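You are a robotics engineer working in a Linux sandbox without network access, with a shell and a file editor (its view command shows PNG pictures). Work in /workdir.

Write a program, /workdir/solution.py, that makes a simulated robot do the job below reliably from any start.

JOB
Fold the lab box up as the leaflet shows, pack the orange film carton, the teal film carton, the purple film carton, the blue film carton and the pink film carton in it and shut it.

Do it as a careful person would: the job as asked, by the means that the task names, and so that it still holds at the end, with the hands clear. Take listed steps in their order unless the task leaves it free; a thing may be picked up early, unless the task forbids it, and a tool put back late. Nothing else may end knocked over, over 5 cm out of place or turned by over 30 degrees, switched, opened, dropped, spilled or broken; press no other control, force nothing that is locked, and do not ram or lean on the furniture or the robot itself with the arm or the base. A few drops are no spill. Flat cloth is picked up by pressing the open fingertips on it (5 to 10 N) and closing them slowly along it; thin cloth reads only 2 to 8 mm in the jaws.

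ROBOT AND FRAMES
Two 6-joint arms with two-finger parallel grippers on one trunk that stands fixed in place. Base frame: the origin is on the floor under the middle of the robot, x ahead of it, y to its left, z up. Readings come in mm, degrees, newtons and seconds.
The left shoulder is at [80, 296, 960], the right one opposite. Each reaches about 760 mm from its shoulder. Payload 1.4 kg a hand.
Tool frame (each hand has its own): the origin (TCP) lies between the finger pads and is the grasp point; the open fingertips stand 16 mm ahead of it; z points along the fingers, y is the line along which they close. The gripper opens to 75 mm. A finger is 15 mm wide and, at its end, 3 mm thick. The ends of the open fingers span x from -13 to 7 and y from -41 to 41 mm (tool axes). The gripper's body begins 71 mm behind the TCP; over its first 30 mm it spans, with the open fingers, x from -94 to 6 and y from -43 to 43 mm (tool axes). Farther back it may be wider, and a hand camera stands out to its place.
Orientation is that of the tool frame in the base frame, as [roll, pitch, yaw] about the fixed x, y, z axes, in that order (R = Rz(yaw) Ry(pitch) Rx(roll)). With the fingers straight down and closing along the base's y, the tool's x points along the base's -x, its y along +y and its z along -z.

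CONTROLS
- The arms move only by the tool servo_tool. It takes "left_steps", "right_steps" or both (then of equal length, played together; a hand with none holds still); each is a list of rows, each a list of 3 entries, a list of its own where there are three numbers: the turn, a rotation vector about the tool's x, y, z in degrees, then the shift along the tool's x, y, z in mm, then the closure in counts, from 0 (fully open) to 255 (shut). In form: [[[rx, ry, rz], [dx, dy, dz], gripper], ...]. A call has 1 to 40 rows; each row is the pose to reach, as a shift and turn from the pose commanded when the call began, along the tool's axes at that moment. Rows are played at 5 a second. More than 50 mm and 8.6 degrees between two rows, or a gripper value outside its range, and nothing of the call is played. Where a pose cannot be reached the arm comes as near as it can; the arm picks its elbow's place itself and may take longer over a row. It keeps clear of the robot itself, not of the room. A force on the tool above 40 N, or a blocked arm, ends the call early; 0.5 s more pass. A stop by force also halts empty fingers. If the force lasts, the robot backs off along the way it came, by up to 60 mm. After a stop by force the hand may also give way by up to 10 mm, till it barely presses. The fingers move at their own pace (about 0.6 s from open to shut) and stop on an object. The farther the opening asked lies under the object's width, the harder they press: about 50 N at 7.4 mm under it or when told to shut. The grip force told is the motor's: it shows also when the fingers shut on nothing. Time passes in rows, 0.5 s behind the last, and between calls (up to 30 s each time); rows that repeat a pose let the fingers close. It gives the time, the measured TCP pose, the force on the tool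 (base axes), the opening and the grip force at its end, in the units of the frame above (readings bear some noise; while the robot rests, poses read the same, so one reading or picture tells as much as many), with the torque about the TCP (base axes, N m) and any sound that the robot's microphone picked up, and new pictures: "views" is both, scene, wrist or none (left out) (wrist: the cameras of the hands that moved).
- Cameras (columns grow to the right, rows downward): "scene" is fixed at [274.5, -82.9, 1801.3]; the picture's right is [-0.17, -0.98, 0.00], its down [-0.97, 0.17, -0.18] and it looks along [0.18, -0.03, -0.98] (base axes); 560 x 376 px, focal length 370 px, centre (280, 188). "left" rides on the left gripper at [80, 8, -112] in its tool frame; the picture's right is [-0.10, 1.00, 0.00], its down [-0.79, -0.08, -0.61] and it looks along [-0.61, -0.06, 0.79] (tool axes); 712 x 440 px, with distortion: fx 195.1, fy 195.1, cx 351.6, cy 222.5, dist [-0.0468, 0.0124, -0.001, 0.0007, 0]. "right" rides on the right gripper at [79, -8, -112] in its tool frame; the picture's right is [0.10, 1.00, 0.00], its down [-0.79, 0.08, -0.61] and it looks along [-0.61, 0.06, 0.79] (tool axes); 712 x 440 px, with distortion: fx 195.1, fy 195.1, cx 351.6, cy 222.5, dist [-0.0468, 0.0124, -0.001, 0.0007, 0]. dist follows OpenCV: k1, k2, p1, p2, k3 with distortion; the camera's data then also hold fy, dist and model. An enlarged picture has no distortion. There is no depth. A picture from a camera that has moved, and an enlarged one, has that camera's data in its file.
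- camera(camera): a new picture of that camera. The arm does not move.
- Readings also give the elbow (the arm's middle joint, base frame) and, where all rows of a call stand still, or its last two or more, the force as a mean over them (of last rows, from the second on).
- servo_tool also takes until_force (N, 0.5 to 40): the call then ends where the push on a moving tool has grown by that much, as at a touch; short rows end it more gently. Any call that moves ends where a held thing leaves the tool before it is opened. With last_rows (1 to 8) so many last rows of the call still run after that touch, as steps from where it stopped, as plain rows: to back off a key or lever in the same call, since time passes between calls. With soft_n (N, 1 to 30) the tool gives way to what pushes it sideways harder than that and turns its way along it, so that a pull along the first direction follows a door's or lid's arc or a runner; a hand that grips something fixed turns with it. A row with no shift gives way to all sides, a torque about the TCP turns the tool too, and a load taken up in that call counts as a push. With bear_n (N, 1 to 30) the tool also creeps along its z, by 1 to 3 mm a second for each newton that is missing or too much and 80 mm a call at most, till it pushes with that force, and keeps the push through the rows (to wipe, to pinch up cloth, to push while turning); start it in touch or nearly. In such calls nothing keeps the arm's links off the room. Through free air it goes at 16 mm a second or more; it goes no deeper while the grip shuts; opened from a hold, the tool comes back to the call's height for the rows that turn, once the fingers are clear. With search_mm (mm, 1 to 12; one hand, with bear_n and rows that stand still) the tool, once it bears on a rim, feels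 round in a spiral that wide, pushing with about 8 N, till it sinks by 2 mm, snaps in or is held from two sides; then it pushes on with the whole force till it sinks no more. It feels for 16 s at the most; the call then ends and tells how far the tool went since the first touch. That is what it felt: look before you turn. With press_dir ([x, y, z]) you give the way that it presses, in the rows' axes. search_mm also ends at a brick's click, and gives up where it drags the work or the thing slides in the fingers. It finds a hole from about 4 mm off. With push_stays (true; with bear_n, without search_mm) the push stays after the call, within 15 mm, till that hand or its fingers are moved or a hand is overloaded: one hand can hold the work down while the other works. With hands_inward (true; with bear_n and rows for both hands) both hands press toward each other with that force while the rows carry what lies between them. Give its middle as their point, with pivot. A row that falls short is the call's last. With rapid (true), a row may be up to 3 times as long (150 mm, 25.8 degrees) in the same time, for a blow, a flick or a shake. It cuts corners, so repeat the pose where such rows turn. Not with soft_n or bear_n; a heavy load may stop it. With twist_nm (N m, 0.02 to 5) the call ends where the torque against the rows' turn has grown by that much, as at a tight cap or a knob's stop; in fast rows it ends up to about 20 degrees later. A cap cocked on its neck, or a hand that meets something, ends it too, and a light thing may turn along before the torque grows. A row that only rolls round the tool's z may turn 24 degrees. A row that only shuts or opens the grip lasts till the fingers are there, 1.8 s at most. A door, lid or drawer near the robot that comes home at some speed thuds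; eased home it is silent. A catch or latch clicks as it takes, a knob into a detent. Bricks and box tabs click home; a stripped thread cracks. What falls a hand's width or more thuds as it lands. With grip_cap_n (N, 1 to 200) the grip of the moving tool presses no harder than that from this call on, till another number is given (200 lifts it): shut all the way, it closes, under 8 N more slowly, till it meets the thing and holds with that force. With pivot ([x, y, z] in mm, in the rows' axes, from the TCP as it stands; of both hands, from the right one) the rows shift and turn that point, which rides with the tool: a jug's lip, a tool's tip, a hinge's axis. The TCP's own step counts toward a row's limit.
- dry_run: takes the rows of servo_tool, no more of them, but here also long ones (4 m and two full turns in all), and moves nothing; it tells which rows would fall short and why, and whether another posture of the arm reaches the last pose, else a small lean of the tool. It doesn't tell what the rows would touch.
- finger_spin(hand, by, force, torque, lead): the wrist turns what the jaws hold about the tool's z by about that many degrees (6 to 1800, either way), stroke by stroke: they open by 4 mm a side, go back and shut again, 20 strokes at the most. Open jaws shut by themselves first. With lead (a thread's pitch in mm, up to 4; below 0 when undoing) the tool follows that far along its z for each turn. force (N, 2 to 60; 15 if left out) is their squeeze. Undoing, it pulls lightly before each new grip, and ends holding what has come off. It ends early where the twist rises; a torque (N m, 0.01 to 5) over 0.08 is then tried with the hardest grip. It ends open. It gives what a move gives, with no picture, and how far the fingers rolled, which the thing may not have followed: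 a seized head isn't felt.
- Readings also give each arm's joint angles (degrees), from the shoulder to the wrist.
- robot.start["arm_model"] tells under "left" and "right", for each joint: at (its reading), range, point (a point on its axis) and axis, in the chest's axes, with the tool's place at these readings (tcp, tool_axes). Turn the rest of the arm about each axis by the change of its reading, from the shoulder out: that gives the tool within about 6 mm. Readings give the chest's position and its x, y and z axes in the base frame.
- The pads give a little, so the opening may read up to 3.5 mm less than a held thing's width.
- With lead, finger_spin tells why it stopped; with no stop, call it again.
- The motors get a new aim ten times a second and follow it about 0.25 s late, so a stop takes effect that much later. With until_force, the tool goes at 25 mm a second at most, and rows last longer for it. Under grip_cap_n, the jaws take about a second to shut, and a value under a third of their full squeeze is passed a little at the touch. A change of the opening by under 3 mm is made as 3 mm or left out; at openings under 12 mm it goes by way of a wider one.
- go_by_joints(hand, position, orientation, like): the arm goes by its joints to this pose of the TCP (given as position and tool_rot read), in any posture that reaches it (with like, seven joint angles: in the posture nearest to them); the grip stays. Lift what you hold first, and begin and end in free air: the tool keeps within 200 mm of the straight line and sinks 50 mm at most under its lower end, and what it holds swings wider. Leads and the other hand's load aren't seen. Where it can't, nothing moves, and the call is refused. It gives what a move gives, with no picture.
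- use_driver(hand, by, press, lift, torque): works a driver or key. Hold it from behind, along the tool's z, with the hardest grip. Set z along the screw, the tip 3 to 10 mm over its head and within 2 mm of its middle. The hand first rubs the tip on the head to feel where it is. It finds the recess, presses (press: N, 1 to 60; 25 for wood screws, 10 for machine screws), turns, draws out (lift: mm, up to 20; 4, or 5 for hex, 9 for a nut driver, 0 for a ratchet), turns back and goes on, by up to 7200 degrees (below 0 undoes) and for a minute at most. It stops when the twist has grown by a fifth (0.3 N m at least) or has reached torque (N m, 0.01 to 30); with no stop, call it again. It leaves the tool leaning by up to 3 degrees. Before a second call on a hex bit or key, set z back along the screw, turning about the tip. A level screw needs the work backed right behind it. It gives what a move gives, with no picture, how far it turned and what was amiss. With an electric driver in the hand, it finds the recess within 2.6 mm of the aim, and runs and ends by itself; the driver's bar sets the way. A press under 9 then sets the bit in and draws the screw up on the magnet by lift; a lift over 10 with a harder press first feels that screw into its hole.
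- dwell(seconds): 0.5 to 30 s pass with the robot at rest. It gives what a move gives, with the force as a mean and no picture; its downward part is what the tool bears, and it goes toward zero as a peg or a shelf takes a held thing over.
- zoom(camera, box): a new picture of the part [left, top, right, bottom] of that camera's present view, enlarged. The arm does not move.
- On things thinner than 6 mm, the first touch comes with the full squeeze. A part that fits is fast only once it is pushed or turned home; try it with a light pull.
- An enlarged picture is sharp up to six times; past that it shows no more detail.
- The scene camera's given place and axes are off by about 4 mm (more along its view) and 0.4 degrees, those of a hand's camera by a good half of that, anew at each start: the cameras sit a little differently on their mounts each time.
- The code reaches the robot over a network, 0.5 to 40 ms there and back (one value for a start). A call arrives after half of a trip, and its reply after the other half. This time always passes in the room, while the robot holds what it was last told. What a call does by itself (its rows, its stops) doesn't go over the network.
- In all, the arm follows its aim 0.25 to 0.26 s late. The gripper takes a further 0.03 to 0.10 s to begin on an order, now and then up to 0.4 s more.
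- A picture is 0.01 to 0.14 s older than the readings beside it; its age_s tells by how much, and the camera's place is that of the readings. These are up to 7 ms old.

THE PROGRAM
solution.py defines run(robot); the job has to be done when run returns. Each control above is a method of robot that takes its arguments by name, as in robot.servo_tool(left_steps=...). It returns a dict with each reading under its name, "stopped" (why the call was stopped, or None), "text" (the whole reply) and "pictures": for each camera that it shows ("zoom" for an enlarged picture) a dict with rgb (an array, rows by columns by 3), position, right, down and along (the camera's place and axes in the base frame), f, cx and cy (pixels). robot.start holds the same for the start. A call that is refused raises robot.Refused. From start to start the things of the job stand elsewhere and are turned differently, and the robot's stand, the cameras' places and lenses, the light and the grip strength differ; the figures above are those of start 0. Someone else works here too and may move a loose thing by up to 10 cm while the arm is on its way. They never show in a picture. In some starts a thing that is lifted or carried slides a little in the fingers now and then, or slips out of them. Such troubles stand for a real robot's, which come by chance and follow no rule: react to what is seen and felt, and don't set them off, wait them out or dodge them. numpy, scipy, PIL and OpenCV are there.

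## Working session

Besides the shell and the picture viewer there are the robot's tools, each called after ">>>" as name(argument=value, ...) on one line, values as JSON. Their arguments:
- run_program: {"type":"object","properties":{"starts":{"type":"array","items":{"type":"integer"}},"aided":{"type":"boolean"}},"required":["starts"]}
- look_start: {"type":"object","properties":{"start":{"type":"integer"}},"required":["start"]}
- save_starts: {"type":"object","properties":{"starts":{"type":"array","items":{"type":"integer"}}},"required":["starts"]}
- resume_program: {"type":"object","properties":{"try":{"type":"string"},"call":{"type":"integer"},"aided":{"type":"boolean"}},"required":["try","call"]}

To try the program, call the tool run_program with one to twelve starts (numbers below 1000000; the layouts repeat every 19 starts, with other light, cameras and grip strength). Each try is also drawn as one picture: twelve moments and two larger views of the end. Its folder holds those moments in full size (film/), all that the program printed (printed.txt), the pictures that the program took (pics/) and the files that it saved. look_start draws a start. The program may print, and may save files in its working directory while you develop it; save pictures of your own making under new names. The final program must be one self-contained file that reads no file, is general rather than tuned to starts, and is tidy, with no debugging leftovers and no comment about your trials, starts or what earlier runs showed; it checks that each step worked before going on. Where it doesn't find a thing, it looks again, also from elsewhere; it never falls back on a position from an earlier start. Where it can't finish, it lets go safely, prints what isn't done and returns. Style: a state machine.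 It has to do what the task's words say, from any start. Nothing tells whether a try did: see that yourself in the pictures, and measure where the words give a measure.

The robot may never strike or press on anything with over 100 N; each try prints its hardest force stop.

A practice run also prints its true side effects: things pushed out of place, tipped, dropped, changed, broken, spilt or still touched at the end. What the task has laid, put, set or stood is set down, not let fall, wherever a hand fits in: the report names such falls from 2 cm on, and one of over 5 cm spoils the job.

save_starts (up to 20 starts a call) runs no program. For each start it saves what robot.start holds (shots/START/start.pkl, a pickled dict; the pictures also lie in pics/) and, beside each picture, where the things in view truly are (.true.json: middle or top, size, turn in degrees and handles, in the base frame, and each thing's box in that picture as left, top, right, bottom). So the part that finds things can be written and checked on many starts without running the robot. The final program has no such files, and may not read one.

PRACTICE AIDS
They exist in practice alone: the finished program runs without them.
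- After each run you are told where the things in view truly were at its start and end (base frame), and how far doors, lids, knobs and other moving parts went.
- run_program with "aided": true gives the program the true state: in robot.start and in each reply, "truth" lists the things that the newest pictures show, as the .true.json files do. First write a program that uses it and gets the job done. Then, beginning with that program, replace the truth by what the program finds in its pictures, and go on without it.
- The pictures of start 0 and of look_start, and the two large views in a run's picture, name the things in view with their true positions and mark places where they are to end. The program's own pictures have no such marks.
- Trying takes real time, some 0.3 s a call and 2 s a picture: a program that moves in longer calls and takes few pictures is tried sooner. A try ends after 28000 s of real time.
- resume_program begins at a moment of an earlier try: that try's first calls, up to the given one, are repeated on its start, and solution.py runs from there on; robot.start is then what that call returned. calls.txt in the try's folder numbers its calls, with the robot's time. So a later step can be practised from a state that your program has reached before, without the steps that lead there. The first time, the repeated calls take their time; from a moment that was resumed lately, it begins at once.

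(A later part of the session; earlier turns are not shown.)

```bash
cd /workdir && cat src/h_cartons.py src/m_pack.py
```

```text
# ---------------------------------------------------------------- finding the cartons

LONG, SHORT = (75.0, 28.0, 28.0), (58.0, 37.0, 37.0)
# name: size, hue, tolerance of the hue, least saturation
CARTONS = {"orange": (LONG, 17, 10, 0.5), "teal": (LONG, 180, 22, 0.3), "purple": (LONG, 272, 26, 0.28),
           "blue": (SHORT, 222, 14, 0.42), "pink": (SHORT, 336, 22, 0.29)}
CUBE = np.array([(x, y, z) for x in (-0.5, 0.5) for y in (-0.5, 0.5) for z in (0, 1)])
COMPASS = np.array([rot("z", angle)[:2, 0] for angle in range(0, 360, 10)])


def colour_patches(picture, name):
    """For the largest patches of a carton's colour: the middle, and how far each reaches all round the compass."""
    _, hue, tolerance, saturation = CARTONS[name]
    hsv = cv2.cvtColor(cv2.GaussianBlur(picture.rgb, (0, 0), 0.8), cv2.COLOR_RGB2HSV)
    mask = (np.abs(wrap(hsv[..., 0] - hue)) < tolerance) & (hsv[..., 1] > saturation) & (hsv[..., 1] * hsv[..., 2] > 5)
    mask = cv2.morphologyEx(np.uint8(mask), cv2.MORPH_CLOSE, np.ones((3, 3)))
    contours = cv2.findContours(cv2.morphologyEx(mask, cv2.MORPH_OPEN, np.ones((3, 3))),
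                                cv2.RETR_EXTERNAL, cv2.CHAIN_APPROX_NONE)[0]
    return [(contour[:, 0].mean(0), (contour[:, 0] @ COMPASS.T).max(0) + 0.8)
            for contour in sorted(contours, key=cv2.contourArea)[-3:] if cv2.contourArea(contour) > 50]


def overhang(picture, camera, name, T, reaches):
    """By how many pixels a carton at T would stand out beyond a patch."""
    corners = picture.project(apply(inverse(camera) @ T, CUBE * CARTONS[name][0]))
    return (corners @ COMPASS.T).max(0) - reaches


def likeness(excess, reaches):
    """From 0 to 1. A carton may be partly hidden or in glare, but it cannot be smaller than its patch."""
    tolerance = 0.8 + 0.05 * reaches.mean()
    return np.exp(-(excess / tolerance) ** 2).mean() * np.exp(-(min(excess.min(), 0) / (3 * tolerance)) ** 2)


def fit_carton(picture, camera, name, reaches, placed, guesses):
    """The best likeness and pose among the poses placed(numbers), sought from each guess."""
    def misfit(numbers):
        excess = overhang(picture, camera, name, placed(numbers), reaches)
        return np.where(excess < 0, excess, np.sqrt(np.log1p(excess ** 2)))

    T = placed(min((least_squares(misfit, guess, max_nfev=25, ftol=1e-3) for guess in guesses), key=lambda fit: fit.cost).x)
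    return likeness(overhang(picture, camera, name, T, reaches), reaches), T


def sightings(picture, camera, name, base=0.0):
    """Likeness and pose for each patch, taken as that carton lying `base` mm above the table."""
    found = []
    for middle, reaches in colour_patches(picture, name):
        ray = camera[:3, :3] @ picture.rays(middle)[0]
        distance = (TABLE + base + CARTONS[name][0][2] / 2 - camera[2, 3]) / min(ray[2], -0.01)
        x, y, _ = camera[:3, 3] + distance * ray
        if distance < 650:
            found.append(fit_carton(picture, camera, name, reaches, lambda p: on_table(*p) @ shift(0, 0, base),
                                    [(x, y, yaw) for yaw in (-50, 10, 70)]))
    return found


def find_carton(views, name):
    """The pose on which several (picture, camera) agree best, or None."""
    found = [sighting for picture, camera in views for sighting in sightings(picture, camera, name)]
    support = [like + sum(other ** 2 for other, U in found if np.linalg.norm((T - U)[:3, 3]) < 12) for like, T in found]
    return found[np.argmax(support)][1] if max(support, default=0) > 0.9 else None


# ---------------------------------------------------------------- handling the cartons

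ROBOT_FRONT = np.array([(x, y, z) for x in (130, 166) for y in range(-380, 381, 10) for z in (817, 841, 865)], float)
# In the box, in the order of packing: where a carton is lowered, where it is slid to, and its yaw.
PLACES = {LONG: [((-30, -15), (-44, -33), 90), ((30, -15), (44, -33), 90), ((0, -15), (0, -33), 90)],
          SHORT: [((22, 31), (32, 31), 0), ((-38, 31), (-32, 31), 0)]}


def corners_of(name, T):
    return apply(T, CUBE * CARTONS[name][0])


def hand_fits(hand, T, opening, obstacles):
    """Whether the arm reaches a pose, and the hand is clear there of the table and of these points."""
    return (joints_for(hand, T)[1] > 3 and apply(T, [(112, -24, -100), (112, 24, -100)])[:, 2].min() > TABLE + 16
            and not any_inside(hand_solids(T, opening, True), obstacles))


class Grasp:
    """A way to hold a carton: the tool's pose in the carton's frame."""

    def __init__(self, size, hand, flip, pitch, lean, along, gap):
        self.hand, self.opening, self.exact = hand, size[1] + gap + abs(lean) / 3, lean == 0 and abs(pitch) <= 15 and along == 0
        depth = 17 if self.exact else size[2] * 0.7 - abs(lean) / 7
        turn = rot("z", flip) @ rot("x", lean) @ rot("y", -pitch)
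        self.pose = Aim(np.eye(4), (along, 0, size[2] - depth + 5), turn, 0, (0, 0, 11)).pose
        self.cost = abs(pitch) + 3 * abs(lean) + 2 * abs(along) + 3 * (24 - gap)

    def fits(self, T, obstacles, opening=None):
        tool = T @ self.pose
        return all(hand_fits(self.hand, U, opening or self.opening, obstacles)
                   for U in (tool, shift(0, 0, 30) @ tool, tool @ shift(0, 0, -36)))


GRASPS = {size: sorted((Grasp(size, *choice) for choice in product(
    HANDS, (0, 180), (0, 15, 28, 38, -15, -25), (0, 9, -9, 17, -17, 26, -26, 32, -32), (0, 16, -16), (24, 12))), key=lambda grasp: grasp.cost)
    for size in (LONG, SHORT)}


class Packer:
    SURVEY = (((340, 100, 1000), 8), ((400, 190, 980), 25), ((420, 60, 930), 25))   # places and pitches to look from

    def __init__(self, rig, sight):
        self.rig, self.sight = rig, sight
        self.cartons, self.packed, self.table = {}, [], None
        self.load = None   # the hand, the carton in it and the carton's pose in the tool's frame
        self.lost = set()

    def camera_view(self, hand):
        arm = self.rig.arms[hand]
        return self.rig.picture(hand), arm.pose @ arm.mount

    def survey_aims(self, hand):
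        return [Aim(np.eye(4), np.multiply(place, (1, SIDE[hand], 1)), tilt(hand, pitch=pitch), WIDEST)
                for place, pitch in self.SURVEY]

    def take_turn(self, hand):
        self.rig.rest(other_hand(hand), self.clear_height())

    def clear_height(self):
        return max(edge_points(self.sight.state)[:, 2].max() - TABLE + 35, 90)

    def search(self, names):
        """Look all over the table for cartons."""
        if not names:
            return
        views = []
        for hand in HANDS:
            self.take_turn(hand)
            for aim in self.survey_aims(hand):
                self.rig.travel(hand, aim, self.clear_height())
                views.append(self.camera_view(hand))
        for name in names:
            T = find_carton(views, name)
            if T is None:
                raise Trouble(f"the {name} carton is not to be seen")
            self.cartons[name] = T
            self.lost.discard(name)

    def obstacles(self, name, state=None):
        """Points on all that a hand must not touch while it works on this carton, with the box in that state."""
        state = self.sight.state if state is None else state
        top = np.array(list(product(np.linspace(-0.5, 0.5, 13), np.linspace(-0.5, 0.5, 6), [1])))
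        lid = apply(panel_places(state)[PANEL_NAMES.index("lid")], list(product(range(-60, 61, 20), range(-250, -100, 20), [CARD])))
        return np.vstack([ROBOT_FRONT, self.table.obstacles, edge_points(state)[::2], lid,
                          *[apply(T, top * CARTONS[other][0]) for other, T in self.cartons.items() if other != name]])

    def free_spots(self, name, barred, near):
        """Poses on the bare table, outside the barred cells and off the other cartons; the nearest first."""
        others = footprint([corners_of(other, T) for other, T in self.cartons.items() if other != name])
        free, spots = np.uint8(self.table.free & ~barred & ~widened(others, 14)), []
        for yaw in range(-90, 90, 15):
            shape = footprint([corners_of(name, pose(rot("z", yaw)))], np.full(2, -12 * CELL), (25, 25))
            room = cv2.erode(free, np.uint8(shape))[::3, ::3] > 0
            spots += [(x, y, yaw) for x, y, _ in GRID[::3, ::3][room]]
        return [on_table(*spot) for spot in sorted(spots, key=near)]

    def handy(self, name, open_box):
        """A test of whether a hand could take a carton from a pose into the box, once that is in this state."""
        size, obstacles = CARTONS[name][0], self.obstacles(name, open_box)
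        inside = on_table(*open_box[PLACE]) @ pose(rot("z", PLACES[size][0][2]))
        grasps = [grasp for grasp in GRASPS[size] if grasp.exact and grasp.cost < 20
                  and joints_for(grasp.hand, inside @ grasp.pose)[1] > 3]
        return lambda T: any(grasp.fits(T, obstacles) for grasp in grasps)

    def plan_move(self, name, barred, open_box):
        """A grasp, and a free spot that is handy for packing."""
        size, T, obstacles, handy = CARTONS[name][0], self.cartons[name], self.obstacles(name), self.handy(name, open_box)
        for grasp in islice((grasp for grasp in GRASPS[size] if grasp.fits(T, obstacles)), 8):
            x, y, _ = arm_base(grasp.hand)
            spots = self.free_spots(name, barred | (GRID[..., 1] * SIDE[grasp.hand] < -150),
                                    lambda spot: np.hypot(spot[0] - x, spot[1] - y) + 0.5 * np.hypot(*(spot[:2] - T[:2, 3])))
            for spot in spots[:400]:
                if grasp.fits(spot, obstacles, size[1] + 12) and handy(spot):
                    return grasp, spot
        return None

    def place_in_box(self, name):
        size = CARTONS[name][0]
        *places, yaw = PLACES[size][sum(CARTONS[other][0] == size for other in self.packed)]
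        return [self.sight.box @ pose(rot("z", yaw), (*place, CARD)) for place in places]

    def plan_packing(self, name):
        """A grasp that also fits into the box, and the half turn that the carton is to get there."""
        size, obstacles, places = CARTONS[name][0], self.obstacles(name), self.place_in_box(name)
        for grasp, turn in product(GRASPS[size], (pose(), pose(rot("z", 180)))):
            if (grasp.exact and grasp.fits(self.cartons[name], obstacles)
                    and grasp.fits(shift(0, 0, 25) @ places[0] @ turn, obstacles, size[1])
                    and all(joints_for(grasp.hand, place @ turn @ grasp.pose)[1] > 5 for place in places)):
                return grasp, turn
        return None

    def settle(self, hand, T, opening):
        """Move to a pose, and make up for what the readings then show to be missing."""
        arm, missing = self.rig.arms[hand], np.zeros(3)
        for _ in range(3):
            self.rig.move(hand, Aim.of(shift(*missing) @ T, opening), pace=10)
            error = apply(T, TIP) - apply(arm.pose, TIP)
            if np.linalg.norm(error[:2]) < 1.5:
                break
            missing += 0.8 * error
        return shift(missing[0], missing[1], 0)

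    def pick(self, name, grasp):
        """Take a carton up. Returns its pose in the tool's frame, or None if it no longer lies as planned."""
        hand, arm, planned = grasp.hand, self.rig.arms[grasp.hand], self.cartons[name]
        self.take_turn(hand)
        self.rig.travel(hand, Aim.of(raised(hand, planned @ grasp.pose @ shift(0, 0, -50), 70), grasp.opening), self.clear_height())
        seen = [(like, T) for like, T in sightings(*self.camera_view(hand), name)
                if like > 0.4 and np.linalg.norm((T - planned)[:3, 3]) < 130]
        if not seen:
            self.search([name])
            return None
        T = max(seen, key=lambda sighting: sighting[0])[1]
        T = self.cartons[name] = T if T[:3, 0] @ planned[:3, 0] > 0 else T @ pose(rot("z", 180))
        if np.linalg.norm((T - planned)[:3, 3]) > 10 or not grasp.fits(T, self.obstacles(name)):
            return None
        lead = self.settle(hand, T @ grasp.pose @ shift(0, 0, -36), grasp.opening)
        self.rig.move(hand, *[Aim.of(lead @ T @ grasp.pose, grasp.opening)] * 2, pace=6)
        if arm.pose[2, 3] - arm.aim.pose[2, 3] > 10:
            return None
        self.rig.set_jaws(hand, 0, rows=8, grip_cap_n=8)
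        width = CARTONS[name][0][1]
        if not width - 5 < arm.opening < width + 9:
            self.rig.set_jaws(hand, grasp.opening, grip_cap_n=200)
            return None
        self.load = hand, name, inverse(grasp.pose)
        self.rig.move(hand, Aim.of(shift(0, 0, 30) @ arm.aim.pose, 0), Aim.of(raised(hand, arm.aim.pose, 70), 0), pace=10)
        return self.in_hand(hand, name, inverse(grasp.pose))

    def in_hand(self, hand, name, held):
        """Measure how far a carton has slid along the fingers."""
        arm, picture = self.rig.arms[hand], self.rig.picture(hand)
        if arm.opening < 15:
            raise Trouble(f"the {name} carton slipped out")
        fits = [fit_carton(picture, arm.mount, name, reaches, lambda p: held @ shift(p[0], 0, 0), [(0.1,)])
                for _, reaches in colour_patches(picture, name)[-1:]]
        return next((T for like, T in fits if like > 0.5), held)

    def put(self, hand, name, held, lowered, final):
        """Lower a held carton, slide it to its final pose and let go. Returns False if it comes down on something."""
        arm, tool = self.rig.arms[hand], inverse(held)
        lead = self.settle(hand, shift(0, 0, 52 if lowered is not final else 30) @ lowered @ tool, 0)
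        self.rig.move(hand, Aim.of(lead @ shift(0, 0, 4) @ lowered @ tool, 0), pace=6)
        if arm.pose[2, 3] - arm.aim.pose[2, 3] > 10:
            return False
        self.rig.move(hand, *[Aim.of(lead @ shift(0, 0, up) @ final @ tool, 0) for up in (3, -4, -4)], pace=4)
        self.load, self.cartons[name] = None, final
        self.rig.set_jaws(hand, arm.opening + 7, grip_cap_n=200)
        self.rig.move(hand, Aim.of(shift(0, 0, 35) @ arm.aim.pose, arm.aim.opening), pace=7)
        return True

    def lay_down(self, spot):
        hand, name, held = self.load
        self.rig.travel(hand, Aim.of(raised(hand, spot @ inverse(held), 70), 0), self.clear_height())
        if not self.put(hand, name, self.in_hand(hand, name, held), spot, spot):
            raise Trouble(f"the {name} carton came down on something")

    def unload(self):
        """After trouble: lay a carton that is still held back where it lay, or note that it is lost."""
        if self.load:
            hand, name, _ = self.load
            arm = self.rig.arms[hand]
            self.lost.add(name)
            try:
                self.rig.set_jaws(hand, 0, rows=8)
                if arm.opening > 20:
                    self.lay_down(self.cartons[name])
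            finally:
                self.load = None

    def move(self, name, grasp, spot):
        if self.pick(name, grasp) is not None:
            self.lay_down(spot)

    def pack(self, name, grasp, turn):
        hand, held = grasp.hand, self.pick(name, grasp)
        if held is None:
            return
        for _ in range(3):
            self.rig.travel(hand, Aim.of(raised(hand, self.place_in_box(name)[0] @ turn @ inverse(held), 90), 0), self.clear_height())
            self.sight.look(hand)
            held = self.in_hand(hand, name, held)
            if self.put(hand, name, held, *[place @ turn for place in self.place_in_box(name)]):
                self.packed.append(name)
                return
        raise Trouble(f"the {name} carton does not go in")
```

```bash
cd /workdir && cat src/k_fold.py
```

```text
# ---------------------------------------------------------------- folding

OVER_LID = 190   # a height at which the hands pass over the raised lid


class PanelGrip:
    """A hand that straddles a flat panel: the inner fingertip by its crease, the outer one at its edge.
    The frame stands on the table under the crease, with x towards the edge. A lean is towards -x."""

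    PRESS = 25

    def __init__(self, rig, hand, frame, length, yaw):
        self.rig, self.hand, self.frame, self.length, self.yaw = rig, hand, frame, length, yaw
        self.arm, self.x = rig.arms[hand], -8.0

    def aim(self, lean, opening, press=0, up=0, width=None):
        at = (0, np.sign(self.yaw) * ((width or opening) / 2 + 1.5), TIP[2])
        return Aim(self.frame, (self.x, 0, CARD + up), rot("y", -lean) @ rot("z", self.yaw), opening, at, (0, 0, -press))

    def move(self, *aims, **options):
        self.rig.move(self.hand, *aims, **options)

    def stroke(self, angle):
        """Pinch the panel, which rests at `angle`, and roll over the inner tip, so that the outer one lifts the edge."""
        span, lean = self.length * np.cos(np.radians(angle + 6)), -3 if angle < 5 else -1.5
        wide, opening = span + 16, span + 1
        self.rig.travel(self.hand, self.aim(-3, wide, up=self.length))
        self.move(self.aim(-3, wide, up=8), self.aim(-3, wide, 4, up=-2), self.aim(-3, wide, 10),
                  self.aim(lean, wide, self.PRESS), pace=7)
        self.x = -6.0
        try:
            self.move(*[self.aim(lean, opening + gap, self.PRESS) for gap in (10.5, 7, 3.5, 0, 0)])
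            if self.arm.grip < (9 if angle < 7 else 20):
                opening -= 3.2
                self.move(*[self.aim(lean + 1, opening, self.PRESS)] * 2)
            for lean, seconds in ((15, 3), (24, 7)) if angle < 7 else ((22, 3), (35, 8)):
                self.move(self.aim(lean, opening, self.PRESS, width=span), pace=2.4)
                self.rig.wait(seconds)
            self.move(self.aim(lean, opening + 5, 6))
        except Trouble:
            lean = np.degrees(np.arcsin((inverse(self.frame) @ self.arm.pose)[0, 2]))
        self.move(self.aim(lean, span + 12), self.aim(lean, wide, up=12), self.aim(0, wide, up=12))


def about(angle, below, above):
    return angle - below, angle + above


class Folder:
    """The moves that fold the box. Places are in the box's frame."""

    # For each hand: where it looks from, as place, lean and yaw.
    VIEWS = {"left": {"tray": ((0, 100, 90), 15, -90), "near side": ((-50, 70, 85), 20, -15), "far side": ((75, 90, 85), 15, -95),
                      "front": ((40, 150, 80), 30, 0), "inner": ((40, 160, 80), 30, 0), "lid": ((0, 20, 110), 25, -40)},
             "right": {"tray": ((0, -100, 90), 15, -90), "near side": ((-50, -70, 85), 20, -15), "far side": ((60, -90, 85), 15, -95),
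                       "near wing": ((-45, -240, 80), 25, -15), "far wing": ((65, -230, 85), 20, -95), "flap": ((30, -290, 70), 35, 0)}}
    # For each panel that is lifted off the table: its length, the place along the crease and the hand's yaw.
    FLAT = {"side": (47.7, 0, -90), "wing": (39.1, -212, 90), "flap": (39.1, -10, 0), "inner": (45.2, -12, 0)}
    # For each panel that is laid over: the place along the crease, the right hand's lean, yaw and pitch, and its last push.
    LAYING = {"far side": (-15, 20, 65, 0, 13), "near side": (-33, 24, -90, -2, 9), "flap": (-10, 20, 0, 0, 4),
              "near wing": (-212, 20, 62, 0, 6), "far wing": (-212, 20, 50, 0, 6)}

    def __init__(self, rig, sight):
        self.rig, self.sight = rig, sight

    def angle(self, name):
        return self.sight.angles[name]

    def aim(self, hand, place, lean=0, yaw=0, opening=0, at=TIP, force=(0, 0, 0), pitch=0):
        return Aim(self.sight.box, place, tilt(hand, lean, yaw, pitch), opening, at, force)

    def crease(self, name, along):
        _, point, axis, _ = PANELS[name]
        outward = np.degrees(np.arctan2(axis[0], -axis[1]))
        return self.sight.box @ pose(rot("z", outward), (*(point + along * np.abs(axis)), 0)), outward

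    def inspect(self, hand, view, loose=None, moved=3.0):
        """Look at the box; if that fails, again from farther off."""
        place, lean, yaw = self.VIEWS[hand][view]
        for up, turn in ((0, 0), (40, 25), (90, 0)):
            self.rig.travel(hand, self.aim(hand, np.add(place, (0, 0, up)), lean, yaw + turn))
            if self.sight.look(hand, loose, moved):
                return
        raise Trouble("the box is not to be seen")

    def hold(self, hand, place, lean, yaw, force=20):
        """Pin the box to the table with shut fingers."""
        def above(up, press=0):
            return self.aim(hand, np.add(place, (0, 0, up)), lean, yaw, force=(0, 0, -press))

        self.rig.travel(hand, above(70))
        self.sight.look(hand)
        self.rig.move(hand, above(70), above(12), pace=15)
        self.rig.move(hand, above(-2, 4), above(0, force), above(0, force), pace=6)

    def slide(self, x, y, tolerance=7):
        """Slide the blank over the table under two fingertips. Returns False if it no longer lay where it had been."""
        rig, goal, along = self.rig, on_table(x, y), {"left": 95, "right": -115}

        def finger(hand, s, up=0, press=0, pull=0):
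            spot = (np.clip(330 - apply(start, (0, along[hand], 0))[0], 10, 75), along[hand], 1 + up)
            way = unit(apply(goal, spot) - apply(start, spot) + 1e-6)
            return Aim(np.eye(4), apply(blend(start, goal, s), spot), tilt(hand, 20, -70), 0, force=pull * way - (0, 0, press))

        for _ in range(10):
            start = self.sight.box
            if np.abs((start - goal)[:2, 3]).max() < tolerance and abs(yaw_of(start)) < tolerance / 2.3:
                return True
            for hand in sorted(HANDS, key=lambda hand: abs(rig.arms[hand].pose[1, 3] - start[1, 3])):
                rig.travel(hand, finger(hand, 0, 60))
            self.sight.look("left")
            if np.linalg.norm((self.sight.box - start)[:2, 3]) > 15:
                return False
            rig.move_together({hand: [finger(hand, 0, 12), finger(hand, 0, 0, 6),
                                      *[finger(hand, s, 0, 7, 4) for s in (0, 0.25, 0.5, 0.75, 1, 1)],
                                      finger(hand, 1, 0, 6), finger(hand, 1, 30)] for hand in HANDS}, pace=6)
            self.sight.state[PLACE] = x, y, 0
            rig.rest("right")
            self.inspect("left", "front", moved=25)
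        raise Trouble("the blank does not slide")

    def carry(self, x, y):
        """Move the tray by its front wall."""
        def grip(frame, z, opening):
            return Aim(frame, (0, 73, z), np.eye(3), opening)

        goal = on_table(x, y)
        self.rig.rest("right")
        for _ in range(4):
            self.inspect("left", "front", moved=6)
            box = self.sight.box
            if np.linalg.norm((box - goal)[:2, 3]) < 9 and abs(yaw_of(box)) < 3:
                return
            self.rig.travel("left", grip(box, 70, 35))
            self.rig.move("left", grip(box, 15, 35), *[grip(box, 15, 0)] * 5, pace=12)
            self.rig.move("left", grip(box, 17, 0), grip(goal, 17, 0), grip(goal, 15, 0), pace=8)
            self.sight.state[PLACE] = x, y, 0
            self.rig.set_jaws("left", 35)
        raise Trouble("the tray could not be moved")

    def lift(self, hand, name, least=30):
        """Work a flat panel up, stroke by stroke, till a fingertip fits under it."""
        length, along, yaw = self.FLAT[name.split()[-1]]
        for _ in range(7):
            if self.angle(name) > least:
                return
            frame, outward = self.crease(name, along)
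            PanelGrip(self.rig, hand, frame, length, wrap(yaw - outward)).stroke(max(self.angle(name), 0))
            self.inspect(hand, name, {name: about(self.angle(name), 6, 30)})
        raise Trouble(f"the {name} does not come up")

    def lay_over(self, name, top):
        """Get the right hand under a lifted panel and lay it over to `top` degrees for a while."""
        length, (along, *posture, press) = self.FLAT[name.split()[-1]][0], self.LAYING[name]
        frame, outward = self.crease(name, along)
        turn = rot("z", -outward) @ tilt("right", *posture)

        def low(x, z, push=0):
            return Aim(frame, (x, 0, z), turn, 0, force=(-push, 0, 0))

        def on(angle, push=0, up=0):
            place = rot("y", -angle) @ (length - 10, 0, -1.5) + (4 * np.sin(np.radians(angle)), 0, 1.5 + up)
            return Aim(frame, place, turn, 0, force=rot("y", -angle) @ (0, 0, push))

        edge = length * np.cos(np.radians(min(self.angle(name), 80)))
        self.rig.travel("right", low(edge + 20, 60))
        under = [low(edge + 20, 8), low(edge + 6, 8, 2), low(length * 0.55, 16, 4)]
        self.rig.move("right", *(under if self.angle(name) < 60 else [on(50)]),
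                      *[on(angle, np.interp(angle, (110, 140), (3, press))) for angle in np.linspace(80, top, 14)], pace=5)
        self.rig.wait(12)
        self.rig.move("right", on(top - 10), on(top * 0.75), on(top * 0.6, up=3), on(top * 0.45, up=3),
                      on(top * 0.3, up=15), pace=8)
        self.inspect("right", name, {name: (self.angle(name) - 10, 115), **{ear: (-45, 4) for ear in carried_by(name)[1:]}})

    def set_crease(self, name, least, top, bend):
        """A crease keeps about two thirds of its fold: bend(name, top) ever farther till it rests at `least` or more."""
        for _ in range(4):
            before = self.angle(name)
            if before >= least:
                return
            bend(name, top)
            if self.angle(name) > least - 30:
                top += np.clip((least + 3 - self.angle(name)) / 0.65, 5, 18)
            if least - 6 < self.angle(name) < before + 1:
                return
        if self.angle(name) < least - 6:
            raise Trouble(f"the {name} springs back to {self.angle(name):.0f} degrees")

    def swing_ear(self, name, top):
        """Push an ear round to `top` degrees for a while."""
        side, hand = PANELS[name][0], "left" if "front" in name else "right"
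        spot = np.sign(PANELS[name][3][0]) * (110, EAR_Y + 38)

        def on(angle, push=0, up=0):
            ear = panel_poses({side: self.angle(side), name: angle})[name]
            return self.aim(hand, apply(ear, (*spot, 0)) + (0, 0, up), 15, 65, 0, (7, 0, 16), ear[:3, 2] * push)

        first = self.angle(name) - 45
        self.rig.travel(hand, on(first, up=45))
        self.rig.move(hand, *[on(angle, max(angle, 0) / 60 * (angle > first)) for angle in np.linspace(first, top, 14)], pace=12)
        self.rig.wait(9)
        self.rig.move(hand, *[on(angle) for angle in np.linspace(top, 40, 8)], pace=15)
        self.inspect(hand, "tray", {side: about(self.angle(side), 24, 12), name: (first + 35, 116)})

    def nudge_side(self, name, top):
        """Push a side that has sagged outward a little past upright."""
        def at(x, z=36):
            return self.aim("left", (np.sign(PANELS[name][1][0]) * x, 30, z), 25, 70)

        pushed = at(HALF_X + 3 - 36 * np.tan(np.radians(min(top, 120) - 90)))
        self.rig.travel("left", at(115, 70))
        self.rig.move("left", at(115), pushed, pushed, at(105), pace=7)
        self.inspect("left", "tray", {name: (60, 105)})

    def persist(self, hand, aims, pace=4, **options):
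        """A panel that snaps away from a finger stops both arms; then both take their work up again."""
        other = other_hand(hand)
        holding = self.rig.arms[other].aim
        try:
            self.rig.move(hand, *aims, pace=pace, **options)
        except Trouble:
            self.rig.move_together({hand: aims[-1:], other: [holding]}, pace=4)

    def roll_front(self):
        """Raise the front wall, fold its inner half over the ears and clasp the two lightly."""
        def rolling(y, z, lean, opening, inward, down):
            return self.aim("left", (-56, y, z), lean, 0, opening, (0, -opening / 2, 16), (0, -inward, -down), pitch=8)

        way = np.array([(192, 2, 45, 0, 0, 1), (165, 2, 45, 0, 1, 1), (146, 35, 45, 0, 1, -1), (124, 66, 35, 0, 2, -1),
                        (84, 80, 28, 42, 2, 0), (58, 71, 28, 42, 2, 4), (47, 54, 24, 42, 0, 8), (46, 36, 12, 40, -1, 8),
                        (50, 24, 0, 32, -2, 6), (58, 24, 0, 22, 0, 4)], float)
        self.rig.travel("left", rolling(192, 30, 45, 0, 0, 0))
        for a, b in zip(way, way[1:]):
            count = int(max(np.linalg.norm((b - a)[:2]) / 6, abs(b - a)[3] / 4, 1))
            self.persist("left", [rolling(*point) for point in np.linspace(a, b, count + 1)])
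        clasp = rolling(71, 26, 0, 0, 0, 0)
        self.persist("left", [clasp] * 4 + [rolling(71, 26, 8, 0, 0, -4)] * 2 + [clasp] * 2, grip_cap_n=14)
        self.sight.expect({"front": 90, "rim": 60, "inner": 120, "far front ear": 90, "near front ear": 90})

    def press_tabs(self, clicks):
        """Press on the rim with the right hand while the left one clasps the wall.
        Returns whether the tabs were heard, which makes more than so many clicks."""
        def over(y, z, lean=56, down=0):
            return self.aim("right", (55, y, z), lean, 8, 0, (-8, -3.5, 16), (0, 0, -down), pitch=-7)

        self.persist("right", [Aim.of(self.rig.arms["right"].aim.pose, 0), self.aim("right", (10, -65, 70), 36, -70),
                               over(-30, 95, 45), over(20, 95)], pace=15)
        self.sight.look("right")
        for y, lean in ((84, 58), (80, 62), (86, 66), (77, 62)):
            self.persist("right", [over(y, 80), over(y, 62), over(y, 53, down=2), *[over(y, 53, lean, 24)] * 5], pace=6)
            clasp = self.rig.arms["left"].aim.pose
            self.persist("left", [Aim.of(clasp, 11)] * 6, grip_cap_n=200)
            self.persist("right", [over(y, 53, lean + 3, 24)] * 3 + [over(y, 53), over(y, 85)], pace=6)
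            if self.rig.clicks > clicks:
                break
            self.persist("left", [Aim.of(clasp, 0)] * 6, grip_cap_n=14)
        self.persist("right", [over(-30, 100, 45)], pace=15)
        self.rig.set_jaws("left", 30, grip_cap_n=200)
        return self.rig.clicks > clicks

    def bend_back_wall(self, name, top):
        """Pinch the near wing, lift the lid by it and stand the back wall up for a while."""
        def wing(back, lid, opening, up=0, push=0):
            frame = self.sight.box @ panel_poses({"back": back, "lid": lid - back})["lid"]
            return Aim(frame, (-76, -185, 15 + up), tilt("right", 48, -90), opening, force=rot("x", lid - back) @ (0, 0, push))

        back, lid = self.angle("back"), self.angle("back") + self.angle("lid")
        self.hold("left", (35, 15, CARD), 38, -45, 28)
        self.rig.travel("right", wing(back, lid, 24, up=55))
        self.rig.move("right", wing(back, lid, 24), *[wing(back, lid, 0)] * 4, pace=10)
        if not 1 < self.rig.arms["right"].opening < 8:
            raise Trouble("the wing was missed")
        self.rig.move("right", *[wing(back, angle, 0) for angle in np.linspace(lid, 60, 7)], pace=8)
        self.rig.move("right", *[wing(angle, 60, 0, push=5) for angle in np.linspace(back, min(top, 100), 7)[1:]], pace=5)
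        self.rig.wait(10)
        self.rig.move("right", wing(70, 60, 0), wing(45, 60, 0), pace=6)
        self.rig.rest("left")
        self.rig.move("right", *[wing(45, 60, 24)] * 3, wing(45, 60, 24, up=40), pace=10)
        self.rig.move("right", Aim.of(shift(-35, 0, 0) @ self.rig.arms["right"].aim.pose, 24),
                      self.aim("right", (-110, -230, 160), 10, -60))
        self.rig.rest("right", OVER_LID)
        self.sight.expect({"lid": 0}, 1)
        self.inspect("left", "lid", {"back": (0, 70)})

    def on_lid(self, back, lid, lean, opening, push=0, pull=0, off=0):
        """The right hand with its upper fingertip on the lid; the lower one backs the back wall up."""
        panel = panel_poses({"back": back, "lid": lid})["lid"]
        return self.aim("right", apply(panel, (0, -184.3, -1 - off)), lean, 0, opening, (0, opening / 2 + 1.5, 16),
                        panel[:3, :3] @ (0, -pull, push))

    def bring_lid_over(self):
        """Swing the lid up and over till it stands ajar. Returns the lid angle at which the right hand aims."""
        self.hold("left", (0, 68, 49), 45, 0, 18)
        self.rig.travel("right", self.aim("right", (0, -310, 100), 50), OVER_LID)
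        self.rig.move("right", self.aim("right", (0, -275, 55), 55), self.on_lid(self.angle("back"), 0, 55, 0, off=15), pace=15)
        way = np.array([(55, 8, 55, 0, 0, 0), (80, 18, 50, 40, 1, 0), (90, 30, 45, 74, 2, 1), (90, 45, 42, 74, 4, 2),
                        (90, 60, 39, 74, 5, 1)], float)
        self.rig.move("right", *[self.on_lid(*point) for a, b in zip(way, way[1:]) for point in np.linspace(a, b, 9)], pace=6)
        self.rig.move("left", self.aim("left", (0, 68, 49), 45), self.aim("left", (0, 72, 62), 45),
                      self.aim("left", (0, 115, 75), 35), pace=10)
        self.rig.travel("left", self.aim("left", (0, 125, 85), 35))
        self.sight.expect({"back": 90})
        aimed = 60
        for _ in range(5):
            if not self.sight.look("left", {"lid": (30, 85), "flap": (20, 100)}):
                raise Trouble("the lid is not to be seen")
            if self.angle("lid") > 62:
                break
            aimed += 0.8 * (65 - self.angle("lid"))
            self.rig.move("right", self.on_lid(90, aimed, 39, 74, 5, 1), pace=4)
        self.rig.move("right", self.on_lid(90, aimed, 39, 74))
        return aimed

    def tuck_flap(self, aimed):
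        """Bend the flap in with a fingertip and lower the lid till the flap is behind the front wall."""
        def tip(y, z):
            return self.aim("left", (0, y, z), 25, 0, 50, (0, 25, 16))

        def on_flap(lid, flap, push=0):
            panel = panel_poses({"back": 90, "lid": lid, "flap": flap})["flap"]
            return self.aim("left", apply(panel, (0, -293, -2)), 25, 0, 50, (0, 25, 16), panel[:3, 2] * push)

        lid = self.angle("lid")
        self.rig.move("left", tip(150, 95), tip(120, 125))
        self.rig.move("left", on_flap(lid, self.angle("flap") - 38), on_flap(lid, 40), on_flap(lid, 70), on_flap(lid, 90, 2), on_flap(lid, 115, 4), pace=3)
        self.rig.move_together({"left": [on_flap(79, 115, 4)], "right": [self.on_lid(90, aimed + 80 - lid, 37, 74, 3, 1)]}, pace=3)
        self.rig.move("left", tip(66, 58), tip(100, 80), tip(150, 90), pace=6)

    def press_lid(self):
        self.rig.move("right", self.on_lid(90, 90, 28, 74, 7), pace=3)
        self.rig.wait(10)
        self.rig.move("right", self.on_lid(90, 90, 28, 74), self.on_lid(90, 90, 20, 74, off=10),
                      self.on_lid(90, 90, 20, 74, off=80), pace=5)
```

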